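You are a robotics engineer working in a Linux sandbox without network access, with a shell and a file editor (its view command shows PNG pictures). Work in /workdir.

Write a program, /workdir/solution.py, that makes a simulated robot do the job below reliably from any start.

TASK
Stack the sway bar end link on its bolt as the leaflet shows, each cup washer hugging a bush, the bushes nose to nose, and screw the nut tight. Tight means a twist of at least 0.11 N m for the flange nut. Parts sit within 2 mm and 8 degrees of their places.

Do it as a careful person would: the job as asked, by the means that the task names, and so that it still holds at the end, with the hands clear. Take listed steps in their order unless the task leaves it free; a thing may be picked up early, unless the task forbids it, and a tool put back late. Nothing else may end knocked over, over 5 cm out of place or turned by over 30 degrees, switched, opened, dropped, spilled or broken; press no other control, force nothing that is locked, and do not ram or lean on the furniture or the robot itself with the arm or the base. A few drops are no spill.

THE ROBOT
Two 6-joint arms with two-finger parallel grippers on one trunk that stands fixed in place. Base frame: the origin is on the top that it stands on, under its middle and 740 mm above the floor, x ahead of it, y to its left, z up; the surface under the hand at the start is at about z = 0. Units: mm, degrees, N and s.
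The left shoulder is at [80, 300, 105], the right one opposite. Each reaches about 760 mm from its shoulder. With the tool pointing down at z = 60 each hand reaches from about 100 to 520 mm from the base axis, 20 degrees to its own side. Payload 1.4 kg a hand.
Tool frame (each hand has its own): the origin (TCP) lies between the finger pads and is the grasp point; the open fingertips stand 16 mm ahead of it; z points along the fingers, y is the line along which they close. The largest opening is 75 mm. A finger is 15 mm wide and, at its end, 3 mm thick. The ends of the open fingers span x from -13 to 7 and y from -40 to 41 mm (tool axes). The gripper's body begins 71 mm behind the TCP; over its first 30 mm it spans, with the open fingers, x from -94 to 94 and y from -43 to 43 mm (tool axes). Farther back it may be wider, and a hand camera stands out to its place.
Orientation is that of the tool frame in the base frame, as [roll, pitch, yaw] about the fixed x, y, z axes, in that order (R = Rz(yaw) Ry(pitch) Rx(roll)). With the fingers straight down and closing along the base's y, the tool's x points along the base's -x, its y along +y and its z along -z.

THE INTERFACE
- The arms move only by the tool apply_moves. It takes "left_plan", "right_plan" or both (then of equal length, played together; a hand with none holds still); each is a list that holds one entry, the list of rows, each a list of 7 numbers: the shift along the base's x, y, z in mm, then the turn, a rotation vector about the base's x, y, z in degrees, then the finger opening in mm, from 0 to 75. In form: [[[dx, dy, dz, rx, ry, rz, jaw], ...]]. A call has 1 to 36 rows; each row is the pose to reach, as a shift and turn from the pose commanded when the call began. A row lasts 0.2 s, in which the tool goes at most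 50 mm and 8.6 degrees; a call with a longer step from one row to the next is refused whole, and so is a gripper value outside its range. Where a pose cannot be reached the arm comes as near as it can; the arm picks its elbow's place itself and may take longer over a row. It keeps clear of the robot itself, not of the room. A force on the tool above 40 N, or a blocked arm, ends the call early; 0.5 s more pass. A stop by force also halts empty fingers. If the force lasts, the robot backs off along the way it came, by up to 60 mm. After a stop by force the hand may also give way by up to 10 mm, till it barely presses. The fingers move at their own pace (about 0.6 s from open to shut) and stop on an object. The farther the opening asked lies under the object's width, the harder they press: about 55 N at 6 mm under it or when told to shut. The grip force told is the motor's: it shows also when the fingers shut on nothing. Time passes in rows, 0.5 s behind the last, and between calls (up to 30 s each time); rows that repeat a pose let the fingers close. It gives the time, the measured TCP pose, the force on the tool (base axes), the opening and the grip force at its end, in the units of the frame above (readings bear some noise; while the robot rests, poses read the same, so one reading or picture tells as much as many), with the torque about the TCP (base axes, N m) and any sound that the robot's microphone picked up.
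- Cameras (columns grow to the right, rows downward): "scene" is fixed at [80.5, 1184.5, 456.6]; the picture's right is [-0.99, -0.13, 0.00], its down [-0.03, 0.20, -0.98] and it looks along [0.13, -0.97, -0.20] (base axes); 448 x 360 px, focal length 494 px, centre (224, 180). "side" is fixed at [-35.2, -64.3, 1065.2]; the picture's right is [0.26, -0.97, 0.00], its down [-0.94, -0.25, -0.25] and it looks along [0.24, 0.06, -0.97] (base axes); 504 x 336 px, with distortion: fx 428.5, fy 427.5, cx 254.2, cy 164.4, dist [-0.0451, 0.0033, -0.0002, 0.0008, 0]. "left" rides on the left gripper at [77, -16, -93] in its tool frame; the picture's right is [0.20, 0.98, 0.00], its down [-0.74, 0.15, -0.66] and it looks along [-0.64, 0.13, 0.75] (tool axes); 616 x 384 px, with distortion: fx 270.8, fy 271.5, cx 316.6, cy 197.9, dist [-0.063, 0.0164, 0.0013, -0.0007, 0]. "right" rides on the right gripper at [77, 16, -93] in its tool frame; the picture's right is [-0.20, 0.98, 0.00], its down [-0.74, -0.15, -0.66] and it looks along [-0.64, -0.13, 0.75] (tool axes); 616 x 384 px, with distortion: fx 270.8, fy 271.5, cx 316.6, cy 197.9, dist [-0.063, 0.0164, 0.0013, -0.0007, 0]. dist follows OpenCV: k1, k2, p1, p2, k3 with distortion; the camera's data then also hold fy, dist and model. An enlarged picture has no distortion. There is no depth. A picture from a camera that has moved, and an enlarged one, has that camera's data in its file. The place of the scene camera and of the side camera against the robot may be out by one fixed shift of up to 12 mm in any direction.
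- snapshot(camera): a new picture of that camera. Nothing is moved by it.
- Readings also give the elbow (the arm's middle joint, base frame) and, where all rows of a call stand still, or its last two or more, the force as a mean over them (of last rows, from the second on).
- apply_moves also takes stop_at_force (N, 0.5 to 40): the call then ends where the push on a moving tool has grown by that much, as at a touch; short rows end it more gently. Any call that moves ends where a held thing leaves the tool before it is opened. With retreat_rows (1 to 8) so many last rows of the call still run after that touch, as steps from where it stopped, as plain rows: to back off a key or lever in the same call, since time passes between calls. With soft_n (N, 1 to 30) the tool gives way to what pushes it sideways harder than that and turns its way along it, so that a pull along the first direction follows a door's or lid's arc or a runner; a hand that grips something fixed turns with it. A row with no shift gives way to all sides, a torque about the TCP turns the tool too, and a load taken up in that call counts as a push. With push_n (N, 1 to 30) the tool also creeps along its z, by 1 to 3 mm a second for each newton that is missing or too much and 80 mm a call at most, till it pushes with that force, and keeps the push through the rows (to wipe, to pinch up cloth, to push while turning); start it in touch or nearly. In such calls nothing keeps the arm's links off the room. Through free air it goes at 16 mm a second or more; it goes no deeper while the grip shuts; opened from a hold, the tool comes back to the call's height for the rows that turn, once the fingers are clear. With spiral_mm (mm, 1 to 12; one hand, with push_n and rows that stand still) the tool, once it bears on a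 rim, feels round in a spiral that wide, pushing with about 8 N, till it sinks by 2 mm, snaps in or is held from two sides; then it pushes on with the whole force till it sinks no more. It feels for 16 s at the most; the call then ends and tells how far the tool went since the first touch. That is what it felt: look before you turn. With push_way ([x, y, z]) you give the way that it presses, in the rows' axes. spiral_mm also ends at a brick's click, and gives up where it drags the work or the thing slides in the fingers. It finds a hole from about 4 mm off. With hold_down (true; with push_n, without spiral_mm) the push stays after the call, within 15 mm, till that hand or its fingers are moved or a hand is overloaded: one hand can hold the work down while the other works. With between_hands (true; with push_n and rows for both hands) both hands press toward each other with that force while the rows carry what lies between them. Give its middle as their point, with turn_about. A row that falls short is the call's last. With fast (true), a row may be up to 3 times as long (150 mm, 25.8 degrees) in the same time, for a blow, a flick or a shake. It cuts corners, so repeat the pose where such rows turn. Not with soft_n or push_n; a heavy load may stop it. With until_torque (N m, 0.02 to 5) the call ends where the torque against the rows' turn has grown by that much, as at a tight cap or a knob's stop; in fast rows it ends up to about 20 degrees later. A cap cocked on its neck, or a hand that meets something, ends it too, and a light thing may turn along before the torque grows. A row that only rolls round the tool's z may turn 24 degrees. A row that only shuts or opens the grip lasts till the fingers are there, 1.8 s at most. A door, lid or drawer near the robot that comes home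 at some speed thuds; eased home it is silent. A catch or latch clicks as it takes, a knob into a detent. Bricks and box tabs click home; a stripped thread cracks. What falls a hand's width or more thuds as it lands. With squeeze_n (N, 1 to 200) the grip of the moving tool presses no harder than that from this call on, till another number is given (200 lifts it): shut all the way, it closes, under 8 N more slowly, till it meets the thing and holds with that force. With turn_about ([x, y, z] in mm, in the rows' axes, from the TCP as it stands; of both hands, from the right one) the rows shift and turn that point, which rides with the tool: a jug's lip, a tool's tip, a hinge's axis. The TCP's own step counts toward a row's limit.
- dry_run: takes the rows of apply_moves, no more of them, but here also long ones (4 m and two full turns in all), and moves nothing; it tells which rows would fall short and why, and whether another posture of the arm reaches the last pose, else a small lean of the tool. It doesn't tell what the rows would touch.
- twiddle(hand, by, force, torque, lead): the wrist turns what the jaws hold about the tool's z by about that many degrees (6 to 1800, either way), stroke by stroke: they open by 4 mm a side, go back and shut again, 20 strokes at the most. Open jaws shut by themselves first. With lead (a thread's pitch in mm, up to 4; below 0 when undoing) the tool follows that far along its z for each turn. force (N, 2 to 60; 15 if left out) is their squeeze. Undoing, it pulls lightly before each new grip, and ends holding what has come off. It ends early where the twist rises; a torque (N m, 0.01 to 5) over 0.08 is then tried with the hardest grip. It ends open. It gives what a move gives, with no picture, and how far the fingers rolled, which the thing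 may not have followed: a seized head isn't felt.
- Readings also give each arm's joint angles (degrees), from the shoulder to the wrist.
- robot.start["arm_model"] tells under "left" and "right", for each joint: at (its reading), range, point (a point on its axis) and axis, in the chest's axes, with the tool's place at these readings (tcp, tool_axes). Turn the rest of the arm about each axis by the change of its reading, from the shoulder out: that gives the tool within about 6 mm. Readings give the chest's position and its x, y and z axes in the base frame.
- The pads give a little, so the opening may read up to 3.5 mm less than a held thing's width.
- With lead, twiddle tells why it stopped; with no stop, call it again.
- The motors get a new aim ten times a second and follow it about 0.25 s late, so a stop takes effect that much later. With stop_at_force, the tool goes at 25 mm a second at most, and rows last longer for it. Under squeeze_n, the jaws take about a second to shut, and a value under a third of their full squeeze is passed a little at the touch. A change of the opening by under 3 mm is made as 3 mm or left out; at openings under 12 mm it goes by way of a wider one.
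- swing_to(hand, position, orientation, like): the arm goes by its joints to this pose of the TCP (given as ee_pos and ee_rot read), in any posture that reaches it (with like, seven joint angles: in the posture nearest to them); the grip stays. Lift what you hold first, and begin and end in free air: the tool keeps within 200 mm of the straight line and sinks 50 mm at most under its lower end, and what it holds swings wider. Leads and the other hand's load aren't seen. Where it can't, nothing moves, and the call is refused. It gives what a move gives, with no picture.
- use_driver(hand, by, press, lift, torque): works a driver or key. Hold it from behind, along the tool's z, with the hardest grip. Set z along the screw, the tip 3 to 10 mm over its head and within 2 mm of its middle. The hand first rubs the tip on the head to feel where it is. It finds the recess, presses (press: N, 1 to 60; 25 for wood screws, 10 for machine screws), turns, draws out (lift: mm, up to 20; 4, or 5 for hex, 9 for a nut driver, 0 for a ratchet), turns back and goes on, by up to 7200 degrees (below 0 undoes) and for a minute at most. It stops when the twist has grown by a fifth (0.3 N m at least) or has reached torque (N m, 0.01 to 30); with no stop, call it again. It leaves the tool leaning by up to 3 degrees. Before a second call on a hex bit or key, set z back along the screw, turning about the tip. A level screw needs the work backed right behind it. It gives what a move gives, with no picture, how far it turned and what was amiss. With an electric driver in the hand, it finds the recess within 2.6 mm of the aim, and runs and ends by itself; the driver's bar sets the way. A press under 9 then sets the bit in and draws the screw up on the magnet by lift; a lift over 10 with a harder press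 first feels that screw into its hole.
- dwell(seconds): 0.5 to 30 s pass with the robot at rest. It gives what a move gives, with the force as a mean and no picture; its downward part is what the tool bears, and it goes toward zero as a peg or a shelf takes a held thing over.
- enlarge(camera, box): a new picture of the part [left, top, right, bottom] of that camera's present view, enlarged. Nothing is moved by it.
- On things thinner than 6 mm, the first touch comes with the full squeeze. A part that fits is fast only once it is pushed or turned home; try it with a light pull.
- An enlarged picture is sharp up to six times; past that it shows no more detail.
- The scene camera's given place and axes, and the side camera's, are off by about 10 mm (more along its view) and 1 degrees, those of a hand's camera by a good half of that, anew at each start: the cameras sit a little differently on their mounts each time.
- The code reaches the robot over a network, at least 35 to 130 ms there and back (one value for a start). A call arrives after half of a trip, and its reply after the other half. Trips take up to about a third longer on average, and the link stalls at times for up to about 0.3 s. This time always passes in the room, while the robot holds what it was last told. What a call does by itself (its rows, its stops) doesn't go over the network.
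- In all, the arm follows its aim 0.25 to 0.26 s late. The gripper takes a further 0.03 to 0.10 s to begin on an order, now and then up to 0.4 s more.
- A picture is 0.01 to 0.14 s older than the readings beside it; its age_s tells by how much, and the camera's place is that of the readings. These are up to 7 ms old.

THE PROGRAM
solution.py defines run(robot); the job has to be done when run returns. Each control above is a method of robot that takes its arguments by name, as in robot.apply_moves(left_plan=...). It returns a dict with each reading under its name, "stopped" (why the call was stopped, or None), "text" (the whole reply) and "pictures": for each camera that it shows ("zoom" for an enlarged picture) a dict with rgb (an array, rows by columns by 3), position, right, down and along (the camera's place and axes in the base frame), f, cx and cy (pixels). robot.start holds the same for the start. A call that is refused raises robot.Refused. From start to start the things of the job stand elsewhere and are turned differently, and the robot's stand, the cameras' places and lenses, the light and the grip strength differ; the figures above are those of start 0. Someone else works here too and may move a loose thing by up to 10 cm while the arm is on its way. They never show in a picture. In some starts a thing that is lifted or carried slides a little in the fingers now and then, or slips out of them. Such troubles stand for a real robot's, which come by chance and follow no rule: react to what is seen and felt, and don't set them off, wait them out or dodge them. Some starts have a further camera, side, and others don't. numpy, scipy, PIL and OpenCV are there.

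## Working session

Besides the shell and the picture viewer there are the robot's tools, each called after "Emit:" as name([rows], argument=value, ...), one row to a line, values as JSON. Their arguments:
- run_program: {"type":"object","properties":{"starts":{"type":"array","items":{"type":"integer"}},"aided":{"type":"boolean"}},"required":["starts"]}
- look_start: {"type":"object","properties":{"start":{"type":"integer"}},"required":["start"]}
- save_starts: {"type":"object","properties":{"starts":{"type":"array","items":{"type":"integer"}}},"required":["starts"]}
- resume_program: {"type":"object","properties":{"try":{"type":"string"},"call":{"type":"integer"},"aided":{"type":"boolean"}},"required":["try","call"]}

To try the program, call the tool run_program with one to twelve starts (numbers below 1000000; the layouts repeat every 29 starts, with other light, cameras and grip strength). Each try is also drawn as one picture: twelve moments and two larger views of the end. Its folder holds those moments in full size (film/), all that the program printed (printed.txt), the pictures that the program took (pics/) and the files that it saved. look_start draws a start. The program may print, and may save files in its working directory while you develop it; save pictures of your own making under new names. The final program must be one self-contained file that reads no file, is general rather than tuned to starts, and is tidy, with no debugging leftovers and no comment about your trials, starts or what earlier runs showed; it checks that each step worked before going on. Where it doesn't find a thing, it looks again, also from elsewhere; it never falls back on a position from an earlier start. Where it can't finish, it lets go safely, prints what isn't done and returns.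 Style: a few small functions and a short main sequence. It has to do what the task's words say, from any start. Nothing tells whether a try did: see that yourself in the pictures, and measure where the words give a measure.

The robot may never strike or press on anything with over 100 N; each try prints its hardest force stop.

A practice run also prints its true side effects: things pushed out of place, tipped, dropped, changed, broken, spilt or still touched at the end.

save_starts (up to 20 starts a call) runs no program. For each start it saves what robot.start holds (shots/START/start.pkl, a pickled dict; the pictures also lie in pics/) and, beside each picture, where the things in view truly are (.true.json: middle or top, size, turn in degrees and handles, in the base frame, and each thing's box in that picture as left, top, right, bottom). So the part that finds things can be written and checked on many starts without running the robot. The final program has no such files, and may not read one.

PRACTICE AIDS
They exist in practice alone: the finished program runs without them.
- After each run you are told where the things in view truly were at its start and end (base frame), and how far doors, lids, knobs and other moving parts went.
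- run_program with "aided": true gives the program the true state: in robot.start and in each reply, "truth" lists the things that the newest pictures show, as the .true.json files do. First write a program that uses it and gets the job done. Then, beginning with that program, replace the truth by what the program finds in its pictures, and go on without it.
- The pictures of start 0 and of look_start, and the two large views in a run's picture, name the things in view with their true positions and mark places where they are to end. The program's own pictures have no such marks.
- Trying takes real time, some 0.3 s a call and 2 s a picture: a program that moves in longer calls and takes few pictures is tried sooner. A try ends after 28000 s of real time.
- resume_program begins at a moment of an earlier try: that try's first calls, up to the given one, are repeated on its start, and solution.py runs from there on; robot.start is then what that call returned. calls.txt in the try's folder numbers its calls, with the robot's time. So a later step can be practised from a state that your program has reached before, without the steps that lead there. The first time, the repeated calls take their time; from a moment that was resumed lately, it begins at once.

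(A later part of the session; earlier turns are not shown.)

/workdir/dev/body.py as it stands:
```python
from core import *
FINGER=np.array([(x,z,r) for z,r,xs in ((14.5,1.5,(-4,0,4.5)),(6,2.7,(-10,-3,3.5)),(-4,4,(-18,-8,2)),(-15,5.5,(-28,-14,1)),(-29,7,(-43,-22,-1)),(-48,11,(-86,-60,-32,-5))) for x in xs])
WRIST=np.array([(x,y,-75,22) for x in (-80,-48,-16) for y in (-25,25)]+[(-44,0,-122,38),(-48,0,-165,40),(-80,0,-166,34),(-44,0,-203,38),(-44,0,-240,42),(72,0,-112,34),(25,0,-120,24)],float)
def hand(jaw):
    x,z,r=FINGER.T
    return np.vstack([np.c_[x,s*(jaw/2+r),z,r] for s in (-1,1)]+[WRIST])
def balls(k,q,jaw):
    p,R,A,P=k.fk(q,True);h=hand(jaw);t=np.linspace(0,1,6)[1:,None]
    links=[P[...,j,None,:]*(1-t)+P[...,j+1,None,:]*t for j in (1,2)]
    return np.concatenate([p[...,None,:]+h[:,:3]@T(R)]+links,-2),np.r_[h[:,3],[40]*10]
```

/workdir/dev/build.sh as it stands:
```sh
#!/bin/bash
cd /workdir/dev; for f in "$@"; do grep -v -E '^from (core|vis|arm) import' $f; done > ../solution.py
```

Emit:
run_program(starts=[39,40,41,42,43,44,45,46,47,48,65,54])

```text
start 39: the program ran to its end; ended at 1140 s after 610 calls; force stops 0; side effects: none; picture: runs/025_start39/film.png
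truly, at the start (base frame, mm): cup washer middle [284.0, 197.0, 27.0], turned -126.0 degrees; blue link bush middle [216.0, -160.0, 10.0], turned -87.0 degrees; blue link bush middle [274.0, -357.0, 22.0], turned -100.0 degrees; cup washer middle [249.0, 148.0, 24.0], turned -126.0 degrees; spacer tube middle [418.0, -7.0, 23.0], turned 13.0 degrees; cup washer middle [294.0, 115.0, 27.0], turned -126.0 degrees; yellow link bush middle [378.0, -28.0, 10.0], turned -175.0 degrees; yellow link bush middle [329.0, -367.0, 22.0], turned -100.0 degrees; cup washer middle [330.0, 164.0, 24.0], turned -126.0 degrees; flange nut middle [206.0, -94.0, 6.0], turned 172.0 degrees; bush board middle [313.0, -303.0, 11.0], turned -100.0 degrees; washer board middle [272.0, 132.0, 15.0], turned -126.0 degrees; end link leaflet middle [585.0, 84.0, 133.0], turned -83.0 degrees
truly, at the end (base frame, mm): cup washer middle [305.0, -30.0, 135.0], turned -93.0 degrees; blue link bush middle [305.0, -30.0, 56.0], turned 0.0 degrees; blue link bush middle [305.0, -30.0, 75.0], turned -100.0 degrees; cup washer middle [305.0, -30.0, 84.0], turned -60.0 degrees; spacer tube middle [305.0, -30.0, 110.0], turned 13.0 degrees; cup washer middle [305.0, -30.0, 48.0], turned 153.0 degrees; yellow link bush middle [305.0, -30.0, 144.0], turned 143.0 degrees; yellow link bush middle [305.0, -30.0, 163.0], turned -10.0 degrees; cup washer middle [305.0, -30.0, 172.0], turned -112.0 degrees; flange nut middle [305.0, -30.0, 181.0], turned -167.0 degrees; bush board middle [312.0, -303.0, 11.0], turned -101.0 degrees; washer board middle [270.0, 132.0, 15.0], turned -126.0 degrees; end link leaflet middle [585.0, 84.0, 133.0], turned -83.0 degrees
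The end link is stacked and its nut is tight.

start 40: the program ran to its end; ended at 1109 s after 587 calls; force stops 0; side effects: none; picture: runs/025_start40/film.png
truly, at the start (base frame, mm): cup washer middle [180.0, 241.0, 27.0], turned -63.0 degrees; blue link bush middle [264.0, -109.0, 10.0], turned -22.0 degrees; blue link bush middle [322.0, -330.0, 22.0], turned -69.0 degrees; cup washer middle [208.0, 187.0, 24.0], turned -63.0 degrees; spacer tube middle [271.0, -394.0, 23.0], turned 106.0 degrees; cup washer middle [257.0, 213.0, 27.0], turned -63.0 degrees; yellow link bush middle [200.0, 4.0, 10.0], turned 69.0 degrees; yellow link bush middle [374.0, -310.0, 22.0], turned -69.0 degrees; cup washer middle [230.0, 266.0, 24.0], turned -63.0 degrees; flange nut middle [407.0, 110.0, 6.0], turned 51.0 degrees; bush board middle [327.0, -264.0, 11.0], turned -69.0 degrees; washer board middle [233.0, 200.0, 15.0], turned -63.0 degrees; end link leaflet middle [562.0, -67.0, 133.0], turned -92.0 degrees
truly, at the end (base frame, mm): cup washer middle [305.0, -30.0, 135.0], turned -90.0 degrees; blue link bush middle [305.0, -30.0, 56.0], turned -81.0 degrees; blue link bush middle [305.0, -30.0, 75.0], turned -75.0 degrees; cup washer middle [305.0, -30.0, 84.0], turned 4.0 degrees; spacer tube middle [305.0, -30.0, 110.0], turned -102.0 degrees; cup washer middle [305.0, -29.0, 48.0], turned -17.0 degrees; yellow link bush middle [305.0, -30.0, 144.0], turned -12.0 degrees; yellow link bush middle [305.0, -30.0, 163.0], turned -13.0 degrees; cup washer middle [305.0, -30.0, 172.0], turned -177.0 degrees; flange nut middle [305.0, -30.0, 181.0], turned -21.0 degrees; washer board middle [231.0, 201.0, 15.0], turned -63.0 degrees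; bush board middle [326.0, -263.0, 11.0], turned -70.0 degrees; end link leaflet middle [562.0, -67.0, 133.0], turned -92.0 degrees
The end link is stacked and its nut is tight.

start 41: the program ran to its end; ended at 1589 s after 1258 calls; force stops 0; side effects: none; picture: runs/025_start41/film.png
truly, at the start (base frame, mm): cup washer middle [170.0, 445.0, 27.0], turned -90.0 degrees; blue link bush middle [375.0, 189.0, 10.0], turned -10.0 degrees; blue link bush middle [172.0, -71.0, 22.0], turned -115.0 degrees; cup washer middle [170.0, 385.0, 24.0], turned -90.0 degrees; spacer tube middle [183.0, 8.0, 35.0], turned -78.0 degrees; cup washer middle [226.0, 386.0, 27.0], turned -90.0 degrees; yellow link bush middle [416.0, -142.0, 10.0], turned -38.0 degrees; yellow link bush middle [222.0, -94.0, 22.0], turned -115.0 degrees; cup washer middle [226.0, 446.0, 24.0], turned -90.0 degrees; flange nut middle [396.0, 435.0, 6.0], turned -172.0 degrees; washer board middle [198.0, 385.0, 15.0], turned -90.0 degrees; bush board middle [222.0, -28.0, 11.0], turned -115.0 degrees; nylon cam middle [360.0, 1005.0, 13.0], turned -90.0 degrees
truly, at the end (base frame, mm): cup washer middle [169.0, 444.0, 27.0], turned -90.0 degrees; blue link bush middle [305.0, 170.0, 57.0], turned -20.0 degrees; blue link bush middle [305.0, 170.0, 76.0], turned -115.0 degrees; cup washer middle [169.0, 384.0, 24.0], turned -90.0 degrees; spacer tube middle [183.0, 8.0, 35.0], turned -78.0 degrees; cup washer middle [305.0, 169.0, 48.0], turned -63.0 degrees; yellow link bush middle [416.0, -142.0, 10.0], turned -38.0 degrees; yellow link bush middle [222.0, -94.0, 22.0], turned -115.0 degrees; cup washer middle [304.0, 170.0, 85.0], turned -80.0 degrees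; flange nut middle [396.0, 435.0, 6.0], turned -172.0 degrees; washer board middle [197.0, 384.0, 15.0], turned -90.0 degrees; bush board middle [222.0, -28.0, 11.0], turned -115.0 degrees; end link leaflet middle [592.0, 223.0, 133.0], turned -88.0 degrees
Attempt 1: the blue bush is not where it was.
Attempt 1: the blue bush slipped in the fingers.
Attempt 1: no tube lies where a hand can take it.
Attempt 2: no tube lies where a hand can take it.
Attempt 3: no tube lies where a hand can take it.
Attempt 4: no tube lies where a hand can take it.
Attempt 5: no tube lies where a hand can take it.
Not done. Still to fit: tube, washer, yellow bush, yellow bush, washer, nut

start 42: the program ran to its end; ended at 1014 s after 559 calls; force stops 0; side effects: none; picture: runs/025_start42/film.png
truly, at the start (base frame, mm): cup washer middle [294.0, 260.0, 27.0], turned -74.0 degrees; blue link bush middle [402.0, -87.0, 10.0], turned -33.0 degrees; blue link bush middle [332.0, -362.0, 22.0], turned -79.0 degrees; cup washer middle [310.0, 202.0, 24.0], turned -74.0 degrees; spacer tube middle [212.0, 72.0, 23.0], turned -160.0 degrees; cup washer middle [364.0, 217.0, 27.0], turned -74.0 degrees; yellow link bush middle [232.0, -307.0, 10.0], turned 118.0 degrees; yellow link bush middle [387.0, -352.0, 22.0], turned -79.0 degrees; cup washer middle [348.0, 275.0, 24.0], turned -74.0 degrees; flange nut middle [225.0, -39.0, 6.0], turned 31.0 degrees; bush board middle [347.0, -298.0, 11.0], turned -79.0 degrees; washer board middle [337.0, 209.0, 15.0], turned -74.0 degrees; end link leaflet middle [571.0, 88.0, 133.0], turned -99.0 degrees
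truly, at the end (base frame, mm): cup washer middle [305.0, -30.0, 135.0], turned 163.0 degrees; blue link bush middle [305.0, -30.0, 56.0], turned -14.0 degrees; blue link bush middle [305.0, -30.0, 75.0], turned -71.0 degrees; cup washer middle [305.0, -30.0, 84.0], turned -29.0 degrees; spacer tube middle [306.0, -30.0, 110.0], turned -77.0 degrees; cup washer middle [305.0, -30.0, 48.0], turned -159.0 degrees; yellow link bush middle [305.0, -30.0, 144.0], turned 84.0 degrees; yellow link bush middle [305.0, -30.0, 163.0], turned -41.0 degrees; cup washer middle [305.0, -31.0, 172.0], turned 169.0 degrees; flange nut middle [305.0, -30.0, 181.0], turned 39.0 degrees; washer board middle [336.0, 210.0, 15.0], turned -74.0 degrees; bush board middle [346.0, -297.0, 11.0], turned -79.0 degrees; end link leaflet middle [571.0, 88.0, 133.0], turned -99.0 degrees
The end link is stacked and its nut is tight.

start 43: the program did not end by itself; ended at 109 s after 62 calls; force stops 0; side effects: none; picture: runs/025_start43/film.png
truly, at the start (base frame, mm): cup washer middle [219.0, 500.0, 27.0], turned -110.0 degrees; blue link bush middle [289.0, 259.0, 10.0], turned -85.0 degrees; blue link bush middle [205.0, -119.0, 22.0], turned -55.0 degrees; cup washer middle [198.0, 444.0, 24.0], turned -110.0 degrees; spacer tube middle [356.0, 271.0, 23.0], turned -26.0 degrees; cup washer middle [251.0, 425.0, 27.0], turned -110.0 degrees; yellow link bush middle [271.0, 94.0, 10.0], turned -176.0 degrees; yellow link bush middle [251.0, -87.0, 22.0], turned -55.0 degrees; cup washer middle [271.0, 481.0, 24.0], turned -110.0 degrees; flange nut middle [499.0, 471.0, 6.0], turned -51.0 degrees; washer board middle [225.0, 434.0, 15.0], turned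 -110.0 degrees; bush board middle [193.0, -54.0, 11.0], turned -55.0 degrees; nylon cam middle [360.0, 1005.0, 13.0], turned -90.0 degrees
truly, at the end (base frame, mm): cup washer middle [219.0, 500.0, 27.0], turned -110.0 degrees; blue link bush middle [289.0, 259.0, 10.0], turned -85.0 degrees; blue link bush middle [205.0, -119.0, 22.0], turned -55.0 degrees; cup washer middle [198.0, 444.0, 24.0], turned -110.0 degrees; spacer tube middle [356.0, 271.0, 23.0], turned -26.0 degrees; cup washer middle [251.0, 425.0, 27.0], turned -110.0 degrees; yellow link bush middle [271.0, 94.0, 10.0], turned -176.0 degrees; yellow link bush middle [251.0, -87.0, 22.0], turned -55.0 degrees; cup washer middle [271.0, 481.0, 24.0], turned -110.0 degrees; flange nut middle [499.0, 471.0, 6.0], turned -51.0 degrees; washer board middle [225.0, 434.0, 15.0], turned -110.0 degrees; bush board middle [193.0, -54.0, 11.0], turned -55.0 degrees; end link leaflet middle [573.0, 192.0, 133.0], turned -96.0 degrees

start 44: the program ran to its end; ended at 1078 s after 566 calls; force stops 0; side effects: none; picture: runs/025_start44/film.png
truly, at the start (base frame, mm): cup washer middle [189.0, 246.0, 27.0], turned -98.0 degrees; blue link bush middle [243.0, -252.0, 10.0], turned -126.0 degrees; blue link bush middle [211.0, -197.0, 22.0], turned -104.0 degrees; cup washer middle [181.0, 186.0, 24.0], turned -98.0 degrees; spacer tube middle [452.0, -178.0, 23.0], turned 68.0 degrees; cup washer middle [236.0, 179.0, 27.0], turned -98.0 degrees; yellow link bush middle [298.0, 5.0, 14.0], turned -80.0 degrees; yellow link bush middle [266.0, -210.0, 22.0], turned -104.0 degrees; cup washer middle [244.0, 238.0, 24.0], turned -98.0 degrees; flange nut middle [236.0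, -5.0, 6.0], turned -126.0 degrees; end link leaflet middle [500.0, 158.0, 133.0], turned -90.0 degrees; bush board middle [253.0, -145.0, 11.0], turned -104.0 degrees; washer board middle [209.0, 183.0, 15.0], turned -98.0 degrees
truly, at the end (base frame, mm): cup washer middle [305.0, 70.0, 135.0], turned 167.0 degrees; blue link bush middle [305.0, 70.0, 56.0], turned -139.0 degrees; blue link bush middle [305.0, 70.0, 75.0], turned -4.0 degrees; cup washer middle [305.0, 70.0, 84.0], turned -109.0 degrees; spacer tube middle [305.0, 70.0, 110.0], turned 90.0 degrees; cup washer middle [306.0, 70.0, 48.0], turned 171.0 degrees; yellow link bush middle [305.0, 70.0, 144.0], turned 19.0 degrees; yellow link bush middle [305.0, 70.0, 163.0], turned 1.0 degrees; cup washer middle [305.0, 70.0, 172.0], turned 171.0 degrees; flange nut middle [305.0, 70.0, 181.0], turned -131.0 degrees; washer board middle [208.0, 183.0, 15.0], turned -97.0 degrees; bush board middle [253.0, -146.0, 11.0], turned -104.0 degrees; end link leaflet middle [500.0, 158.0, 133.0], turned -90.0 degrees
The end link is stacked and its nut is tight.

start 45: the program ran to its end; ended at 1285 s after 740 calls; force stops 0; side effects: none; picture: runs/025_start45/film.png
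truly, at the start (base frame, mm): cup washer middle [219.0, 301.0, 27.0], turned -90.0 degrees; blue link bush middle [300.0, -111.0, 10.0], turned -132.0 degrees; blue link bush middle [370.0, -361.0, 22.0], turned -63.0 degrees; cup washer middle [219.0, 241.0, 24.0], turned -90.0 degrees; cup washer middle [275.0, 241.0, 27.0], turned -90.0 degrees; yellow link bush middle [428.0, 35.0, 10.0], turned -63.0 degrees; yellow link bush middle [420.0, -336.0, 22.0], turned -63.0 degrees; cup washer middle [275.0, 301.0, 24.0], turned -90.0 degrees; flange nut middle [236.0, -66.0, 6.0], turned 133.0 degrees; bush board middle [368.0, -295.0, 11.0], turned -63.0 degrees; washer board middle [247.0, 241.0, 15.0], turned -90.0 degrees; end link leaflet middle [599.0, -17.0, 133.0], turned -85.0 degrees
truly, at the end (base frame, mm): cup washer middle [305.0, -30.0, 135.0], turned 148.0 degrees; blue link bush middle [305.0, -30.0, 56.0], turned 126.0 degrees; blue link bush middle [305.0, -30.0, 75.0], turned 4.0 degrees; cup washer middle [305.0, -30.0, 84.0], turned -47.0 degrees; spacer tube middle [306.0, -30.0, 110.0], turned 34.0 degrees; cup washer middle [305.0, -30.0, 48.0], turned -21.0 degrees; yellow link bush middle [305.0, -30.0, 144.0], turned -80.0 degrees; yellow link bush middle [305.0, -30.0, 163.0], turned -15.0 degrees; cup washer middle [306.0, -30.0, 172.0], turned -100.0 degrees; flange nut middle [305.0, -30.0, 181.0], turned 134.0 degrees; washer board middle [244.0, 241.0, 15.0], turned -90.0 degrees; bush board middle [367.0, -295.0, 11.0], turned -64.0 degrees
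Attempt 1: the blue bush is not where it was.
The end link is stacked and its nut is tight.

start 46: the program ran to its end; ended at 1240 s after 682 calls; force stops 0; side effects: none; picture: runs/025_start46/film.png
truly, at the start (base frame, mm): cup washer middle [143.0, 151.0, 27.0], turned -62.0 degrees; blue link bush middle [313.0, -294.0, 10.0], turned 20.0 degrees; blue link bush middle [356.0, -458.0, 22.0], turned -74.0 degrees; cup washer middle [171.0, 98.0, 24.0], turned -62.0 degrees; spacer tube middle [231.0, -378.0, 23.0], turned -135.0 degrees; cup washer middle [220.0, 124.0, 27.0], turned -62.0 degrees; yellow link bush middle [360.0, -231.0, 10.0], turned -30.0 degrees; yellow link bush middle [410.0, -442.0, 22.0], turned -74.0 degrees; cup washer middle [192.0, 177.0, 24.0], turned -62.0 degrees; flange nut middle [422.0, -14.0, 6.0], turned -10.0 degrees; washer board middle [195.0, 111.0, 15.0], turned -62.0 degrees; bush board middle [366.0, -392.0, 11.0], turned -74.0 degrees; nylon cam middle [360.0, 705.0, 13.0], turned -90.0 degrees
truly, at the end (base frame, mm): cup washer middle [305.0, -130.0, 135.0], turned -100.0 degrees; blue link bush middle [305.0, -130.0, 56.0], turned -28.0 degrees; blue link bush middle [305.0, -130.0, 75.0], turned -28.0 degrees; cup washer middle [305.0, -130.0, 84.0], turned -108.0 degrees; spacer tube middle [305.0, -129.0, 110.0], turned 8.0 degrees; cup washer middle [305.0, -131.0, 48.0], turned -96.0 degrees; yellow link bush middle [305.0, -130.0, 144.0], turned -28.0 degrees; yellow link bush middle [305.0, -130.0, 163.0], turned -24.0 degrees; cup washer middle [305.0, -130.0, 172.0], turned -105.0 degrees; flange nut middle [305.0, -130.0, 181.0], turned 11.0 degrees; bush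 board middle [366.0, -392.0, 11.0], turned -74.0 degrees; washer board middle [196.0, 108.0, 15.0], turned -62.0 degrees; end link leaflet middle [595.0, -138.0, 133.0], turned -85.0 degrees
Attempt 1: the yellow bush is not where it was.
The end link is stacked and its nut is tight.

start 47: the program ran to its end; ended at 1117 s after 569 calls; force stops 0; side effects: none; picture: runs/025_start47/film.png
truly, at the start (base frame, mm): cup washer middle [300.0, 227.0, 27.0], turned -91.0 degrees; blue link bush middle [343.0, -409.0, 10.0], turned -115.0 degrees; blue link bush middle [280.0, -337.0, 22.0], turned -79.0 degrees; cup washer middle [299.0, 167.0, 24.0], turned -91.0 degrees; spacer tube middle [310.0, -143.0, 23.0], turned -77.0 degrees; cup washer middle [355.0, 167.0, 27.0], turned -91.0 degrees; yellow link bush middle [349.0, -14.0, 14.0], turned 19.0 degrees; yellow link bush middle [335.0, -327.0, 22.0], turned -79.0 degrees; cup washer middle [356.0, 227.0, 24.0], turned -91.0 degrees; flange nut middle [287.0, 100.0, 18.0], turned -116.0 degrees; bush board middle [296.0, -273.0, 11.0], turned -79.0 degrees; washer board middle [327.0, 167.0, 15.0], turned -91.0 degrees; end link leaflet middle [553.0, -37.0, 133.0], turned -77.0 degrees
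truly, at the end (base frame, mm): cup washer middle [305.0, -30.0, 135.0], turned 158.0 degrees; blue link bush middle [305.0, -30.0, 56.0], turned 39.0 degrees; blue link bush middle [305.0, -30.0, 75.0], turned -98.0 degrees; cup washer middle [305.0, -30.0, 84.0], turned -33.0 degrees; spacer tube middle [305.0, -30.0, 110.0], turned -107.0 degrees; cup washer middle [304.0, -30.0, 48.0], turned -175.0 degrees; yellow link bush middle [305.0, -30.0, 144.0], turned -13.0 degrees; yellow link bush middle [305.0, -30.0, 163.0], turned -85.0 degrees; cup washer middle [305.0, -29.0, 172.0], turned 168.0 degrees; flange nut middle [305.0, -30.0, 181.0], turned -47.0 degrees; bush board middle [296.0, -273.0, 11.0], turned -80.0 degrees; washer board middle [326.0, 167.0, 15.0], turned -91.0 degrees; end link leaflet middle [553.0, -37.0, 133.0], turned -77.0 degrees
The end link is stacked and its nut is tight.

start 48: the program ran to its end; ended at 1102 s after 594 calls; force stops 0; side effects: none; picture: runs/025_start48/film.png
truly, at the start (base frame, mm): cup washer middle [239.0, 228.0, 27.0], turned -106.0 degrees; blue link bush middle [234.0, -318.0, 22.0], turned 80.0 degrees; blue link bush middle [247.0, -400.0, 22.0], turned -67.0 degrees; cup washer middle [222.0, 171.0, 24.0], turned -106.0 degrees; spacer tube middle [426.0, -348.0, 23.0], turned 152.0 degrees; cup washer middle [276.0, 155.0, 27.0], turned -106.0 degrees; yellow link bush middle [413.0, -245.0, 10.0], turned -158.0 degrees; yellow link bush middle [298.0, -378.0, 22.0], turned -67.0 degrees; cup washer middle [293.0, 213.0, 24.0], turned -106.0 degrees; flange nut middle [395.0, -27.0, 6.0], turned 159.0 degrees; bush board middle [249.0, -334.0, 11.0], turned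 -67.0 degrees; washer board middle [249.0, 163.0, 15.0], turned -106.0 degrees; end link leaflet middle [583.0, -58.0, 133.0], turned -88.0 degrees
truly, at the end (base frame, mm): cup washer middle [304.0, -80.0, 135.0], turned 141.0 degrees; blue link bush middle [305.0, -80.0, 56.0], turned 60.0 degrees; blue link bush middle [305.0, -80.0, 75.0], turned -89.0 degrees; cup washer middle [304.0, -80.0, 84.0], turned 157.0 degrees; spacer tube middle [304.0, -80.0, 110.0], turned 149.0 degrees; cup washer middle [305.0, -80.0, 48.0], turned 159.0 degrees; yellow link bush middle [305.0, -80.0, 144.0], turned -83.0 degrees; yellow link bush middle [305.0, -80.0, 163.0], turned -76.0 degrees; cup washer middle [304.0, -80.0, 172.0], turned 161.0 degrees; flange nut middle [305.0, -80.0, 181.0], turned -133.0 degrees; bush board middle [249.0, -333.0, 11.0], turned -67.0 degrees; washer board middle [248.0, 163.0, 15.0], turned -106.0 degrees; end link leaflet middle [583.0, -58.0, 133.0], turned -88.0 degrees
The end link is stacked and its nut is tight.

start 65: the program ran to its end; ended at 1448 s after 1088 calls; force stops 0; side effects: none; picture: runs/025_start65/film.png
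truly, at the start (base frame, mm): cup washer middle [297.0, 260.0, 27.0], turned -90.0 degrees; blue link bush middle [329.0, -418.0, 10.0], turned -93.0 degrees; blue link bush middle [371.0, -334.0, 22.0], turned -84.0 degrees; cup washer middle [297.0, 200.0, 24.0], turned -90.0 degrees; spacer tube middle [336.0, 48.0, 8.0], turned 1.0 degrees; cup washer middle [353.0, 200.0, 27.0], turned -90.0 degrees; yellow link bush middle [470.0, -278.0, 10.0], turned 160.0 degrees; yellow link bush middle [427.0, -328.0, 22.0], turned -84.0 degrees; cup washer middle [353.0, 260.0, 24.0], turned -90.0 degrees; flange nut middle [162.0, 247.0, 6.0], turned 34.0 degrees; bush board middle [392.0, -271.0, 11.0], turned -84.0 degrees; washer board middle [325.0, 200.0, 15.0], turned -90.0 degrees; end link leaflet middle [520.0, 64.0, 133.0], turned -84.0 degrees
truly, at the end (base frame, mm): cup washer middle [305.0, -30.0, 135.0], turned 174.0 degrees; blue link bush middle [305.0, -30.0, 56.0], turned -85.0 degrees; blue link bush middle [305.0, -30.0, 75.0], turned -56.0 degrees; cup washer middle [306.0, -30.0, 172.0], turned -53.0 degrees; spacer tube middle [305.0, -31.0, 110.0], turned 127.0 degrees; cup washer middle [305.0, -30.0, 47.0], turned -171.0 degrees; yellow link bush middle [305.0, -30.0, 163.0], turned 76.0 degrees; yellow link bush middle [305.0, -30.0, 144.0], turned 111.0 degrees; cup washer middle [305.0, -30.0, 84.0], turned -105.0 degrees; flange nut middle [162.0, 247.0, 6.0], turned 34.0 degrees; bush board middle [391.0, -272.0, 11.0], turned -84.0 degrees; washer board middle [324.0, 199.0, 15.0], turned -90.0 degrees; end link leaflet middle [520.0, 64.0, 133.0], turned -84.0 degrees
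Attempt 1: the yellow bush slipped in the fingers.
Attempt 1: no nut lies where a hand can take it.
Attempt 2: no nut lies where a hand can take it.
Attempt 3: no nut lies where a hand can take it.
Attempt 4: no nut lies where a hand can take it.
Attempt 5: no nut lies where a hand can take it.
Not done. Still to fit: nut

start 54: the program ran to its end; ended at 1085 s after 579 calls; force stops 0; side effects: none; picture: runs/025_start54/film.png
truly, at the start (base frame, mm): cup washer middle [259.0, 254.0, 27.0], turned -109.0 degrees; blue link bush middle [396.0, -253.0, 10.0], turned 8.0 degrees; blue link bush middle [284.0, -297.0, 22.0], turned -99.0 degrees; cup washer middle [240.0, 198.0, 24.0], turned -109.0 degrees; spacer tube middle [314.0, -90.0, 8.0], turned -79.0 degrees; cup washer middle [293.0, 179.0, 27.0], turned -109.0 degrees; yellow link bush middle [412.0, -110.0, 10.0], turned 78.0 degrees; yellow link bush middle [339.0, -306.0, 22.0], turned -99.0 degrees; cup washer middle [312.0, 236.0, 24.0], turned -109.0 degrees; flange nut middle [351.0, 370.0, 6.0], turned -20.0 degrees; bush board middle [322.0, -242.0, 11.0], turned -99.0 degrees; washer board middle [266.0, 188.0, 15.0], turned -109.0 degrees; end link leaflet middle [570.0, -56.0, 133.0], turned -95.0 degrees
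truly, at the end (base frame, mm): cup washer middle [304.0, 20.0, 135.0], turned -75.0 degrees; blue link bush middle [305.0, 20.0, 56.0], turned 81.0 degrees; blue link bush middle [305.0, 20.0, 75.0], turned 10.0 degrees; cup washer middle [305.0, 20.0, 84.0], turned 151.0 degrees; spacer tube middle [304.0, 20.0, 110.0], turned 98.0 degrees; cup washer middle [305.0, 20.0, 48.0], turned -49.0 degrees; yellow link bush middle [305.0, 20.0, 144.0], turned 133.0 degrees; yellow link bush middle [305.0, 20.0, 163.0], turned 2.0 degrees; cup washer middle [306.0, 20.0, 172.0], turned -88.0 degrees; flange nut middle [305.0, 20.0, 181.0], turned 164.0 degrees; bush board middle [320.0, -243.0, 11.0], turned -100.0 degrees; washer board middle [264.0, 189.0, 15.0], turned -109.0 degrees; end link leaflet middle [570.0, -56.0, 133.0], turned -95.0 degrees
The end link is stacked and its nut is tight.
```

```bash
cd /workdir; ls runs/025_start43; cat runs/025_start43/log.txt runs/025_start43/printed.txt; tail -4 runs/025_start43/calls.txt | cut -c1-200; free -m; head -12 runs/025_start42/log.txt | cut -c1-200
```

```text
calls.pkl
calls.txt
film
film.png
log.txt
pics
printed.txt
solution.py
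start.pkl
[62 8] calibrated 3936 0.18 [ 0.18 -0.01  0.11 -0.13  0.05 -0.1   0.07 -0.02  0.04 -0.18  0.01 -0.13] 
 [[-0.23  1.05 -0.91  1.96 -1.41 -1.05  0.   -0.37 -0.08 -0.35 -1.07 -0.14 -2.23 -1.6  -4.82  0.11  0.12 -0.42  2.3   2.72 -2.34  0.1  -0.27  0.01]
 [-0.16  1.01  0.92 -0.95 -0.9  -1.71  0.   -0.22  0.05 -0.42 -1.05 -0.06  5.12 -1.3  -3.49  0.2  -0.03  0.43 -2.28 -2.72  2.34 -0.01 -0.94 -0.  ]]
59 102.5 s snapshot
60 105.3 s apply_moves
61 105.3 s snapshot
62 108.5 s apply_moves
               total        used        free      shared  buff/cache   available
Mem:            3984         289        3771          13          95        3694
Swap:              0           0           0
[62 8] calibrated 6094 0.2 [ 0.45 -0.51  0.21 -0.26 -0.23 -0.06  1.    0.08  0.75  0.04 -0.14  0.05] 
 [[ -0.25   0.69  -0.09   3.73  -0.29  -1.83   0.    -0.39  -0.14  -0.22  -1.13  -0.45   5.62  -1.23  -2.01  -0.39   0.11  -0.26  11.16  -0.02  -2.71   0.15  -0.86   0.01]
 [  0.16   0.01   0.06  -2.05  -0.42  -3.6    0.    -0.63  -0.23  -0.66  -1.31  -0.35   6.47   4.95  -1.71   0.41  -0.22  -0.26 -11.14   0.02   2.72  -0.04  -0.35   0.  ]]
[62 14] map [300. -30. 188.] [array([300., -30.,   0.]), array([ 342., -296.,    0.]), array([332., 210.,   0.])] 8 38
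[62 15] look [ 382. -350.   20.] right 0.74
[63 15] travel right [ -1.7   -1.93 112.7   57.54  90.79 -23.54] 0
[65 15] find yellow bush [ 382.7  -350.83   21.2 ] [-0.02 -0.   -1.  ] 0.81
[65 15] look [360. 220.  20.] left 0.71
[66 15] travel left [  7.13  -4.69 109.38  59.55  90.85  17.38] 0
[68 16] find washer [357.61 218.32  28.13] [ 0. -0.  1.] 0.81
[68 16] look [344. 274.  20.] left 0.04
[69 17] find washer [341.4  275.43  25.18] [ 0.  0. -1.] 0.81
```

```bash
cd /workdir && grep -E "find|map|TROUBLE|plan" runs/025_start41/log.txt | cut -c1-150 | head -90 | tail -50; echo; grep -E "find nut|map|TROUBLE|plan nut|look \[1[56]" runs/025_start65/log.txt | cut -c1-150
```

```text
[293 51] find None
[296 52] find None
[299 53] find nut [389.7  437.34   4.81] [ 0.   -0.01  1.  ] 0.73
[302 54] find None
[306 54] find None
[309 55] find None
[310 55] find None
[313 56] find None
[316 56] find None
[319 57] find None
[322 58] find None
[325 58] find None
[328 59] find None
[331 59] find None
[334 60] find None
[337 61] find None
[340 61] find None
[343 62] find None
[344 62] find None
[347 62] find None
[350 63] plan blue bush 1 True left -0.45 [422.63 107.68   7.88] [ 31.09  18.31 109.69  24.02 102.91  28.65] 42.0 -27.81 30.0 [-0.   -0.   12.87]
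[387 69] plan blue bush -1 True left -0.35 [167.04 -68.58  19.94] [ 76.7   10.54 117.17  22.18  99.89  22.28] 42.0 -27.76 30.0 [-1.   -0.   11.13]
[396 69] TROUBLE the blue bush slipped in the fingers
[483 74] map [301.26 171.49 188.  ] [array([300., 168.,   0.]), array([218., -26.,   0.]), array([194., 386.,   0.])] 6 39
[486 75] find yellow bush [217.43 -92.39  19.26] [-0.01 -0.01 -1.  ] 0.85
[489 76] find washer [162.08 447.58  29.32] [ 0.01 -0.05  1.  ] 0.74
[492 77] find yellow bush [ 411.37 -140.87    7.12] [ 0.01 -0.01  1.  ] 0.79
[493 77] find washer [217.29 445.82  27.69] [-0.01  0.01 -1.  ] 0.83
[496 77] find washer [160.59 386.37  28.54] [-0.01  0.01 -1.  ] 0.82
[499 78] find blue bush [167.04 -69.95  19.57] [-0.01 -0.01 -1.  ] 0.9
[502 79] find None
[505 80] find nut [390.14 437.88   4.7 ] [ 0.01 -0.01  1.  ] 0.74
[508 81] find None
[509 82] find None
[512 82] find None
[513 83] find None
[514 84] find None
[515 85] find None
[518 85] find None
[521 86] find None
[524 86] find None
[525 87] find None
[528 88] find None
[529 88] find None
[532 88] find None
[533 89] find None
[534 89] find None
[537 90] find None
[540 90] find None
[543 90] find None

[62 14] map [312. -34. 188.] [array([312., -34.,   0.]), array([334., 196.,   0.]), array([ 398., -276.,    0.])] 8 50
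[83 21] find nut [172.33 245.99   5.38] [-0.03  0.01  1.  ] 0.66
[279 41] TROUBLE the yellow bush slipped in the fingers
[363 46] map [311.2  -31.86 188.  ] [array([312., -34.,   0.]), array([ 396., -276.,    0.]), array([334., 194.,   0.])] 3 33
[375 48] find nut [171.28 246.25   5.17] [-0.02  0.03  1.  ] 0.61
[517 67] TROUBLE no nut lies where a hand can take it
[601 72] map [311.32 -32.16 188.  ] [array([312., -34.,   0.]), array([ 396., -276.,    0.]), array([332., 194.,   0.])] 0 30
[604 73] find nut [169.67 245.83   4.69] [0.01 0.04 1.  ] 0.61
[634 78] TROUBLE no nut lies where a hand can take it
[718 84] map [311.32 -32.16 188.  ] [array([312., -34.,   0.]), array([ 396., -276.,    0.]), array([332., 194.,   0.])] 0 29
[721 85] find nut [171.61 246.21   4.78] [-0.03  0.01  1.  ] 0.57
[805 105] TROUBLE no nut lies where a hand can take it
[883 110] map [311.32 -32.16 188.  ] [array([312., -34.,   0.]), array([ 396., -276.,    0.]), array([332., 194.,   0.])] 1 32
[887 111] find nut [170.49 245.65   4.13] [ 0.01 -0.01  1.  ] 0.7
[919 118] TROUBLE no nut lies where a hand can take it
[994 123] map [311.32 -32.16 188.  ] [array([312., -34.,   0.]), array([332., 196.,   0.]), array([ 394., -276.,    0.])] 1 32
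[997 125] find nut [170.62 244.67   4.1 ] [-0.01  0.05  1.  ] 0.58
[1082 146] TROUBLE no nut lies where a hand can take it
```

```bash
cd /workdir; ls; ls src dev runs | head -100; wc -l src/*.py; cat build.sh
```

```text
build.sh
dev
pics
runs
shots
solution.py
src
start0
dev:
arm.py
body.py
build.sh
cal0.pkl
cal1.py
cal2.py
cal3.py
cal4.py
cam.py
collect.py
core.py
data.py
design.py
design2.py
dims.py
dims2.py
ed.py
fit.py
fitk.py
kin.py
lag.py
lag2.py
leaf.py
lib.py
lib0.py
ls2.py
m.png
m0.png
m1.png
mont.py
s0.pkl
sfm.py
show.py
sk.py
surv.py
t.py
t7.py
t_b.py
t_bolt.py
t_bolt2.py
t_cal.py
t_cal2.py
t_cand.py
t_fing.py
t_fit.py
t_held.py
t_hole.py
t_hole2.py
t_hole3.py
t_hole4.py
t_hole5.py
t_leaf.py
t_map.py
t_map2.py
t_mos.py
t_plan.py
t_reach.py
t_rec.py
t_sh.py
t_tr.py
tr0.pkl
trk.py
vis.py

runs:
006_start0
008_start0
008_start16
008_start3
008_start4
009_start0
009_start1
009_start12
009_start15
009_start17
009_start18
009_start2
009_start25
009_start26
009_start7
009_start8
009_start9
010_start0
010_start1
010_start12
010_start14
010_start15
010_start2
010_start20
010_start22
010_start25
010_start28
010_start7
010_start9
011_start10
011_start3
012_start1
012_start10
012_start2
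  325 src/a_arm.py
   43 src/b_view.py
  231 src/c_fit.py
   80 src/d_calib.py
   47 src/dbg_head.py
   89 src/e_room.py
  217 src/f_bench.py
  132 src/g_grasp.py
  141 src/h_fetch.py
  175 src/i_stack.py
    7 src/x_exp.py
   40 src/x_nut.py
   55 src/z_main.py
 1582 total
cd /workdir; cat src/[a-w]_*.py > /tmp/body.py; cat /tmp/body.py src/dbg_head.py ${1:-src/z_main.py} > solution.py; python -m pyflakes solution.py 2>/dev/null; python -c "import ast;ast.parse(open('solution.py').read())"
```

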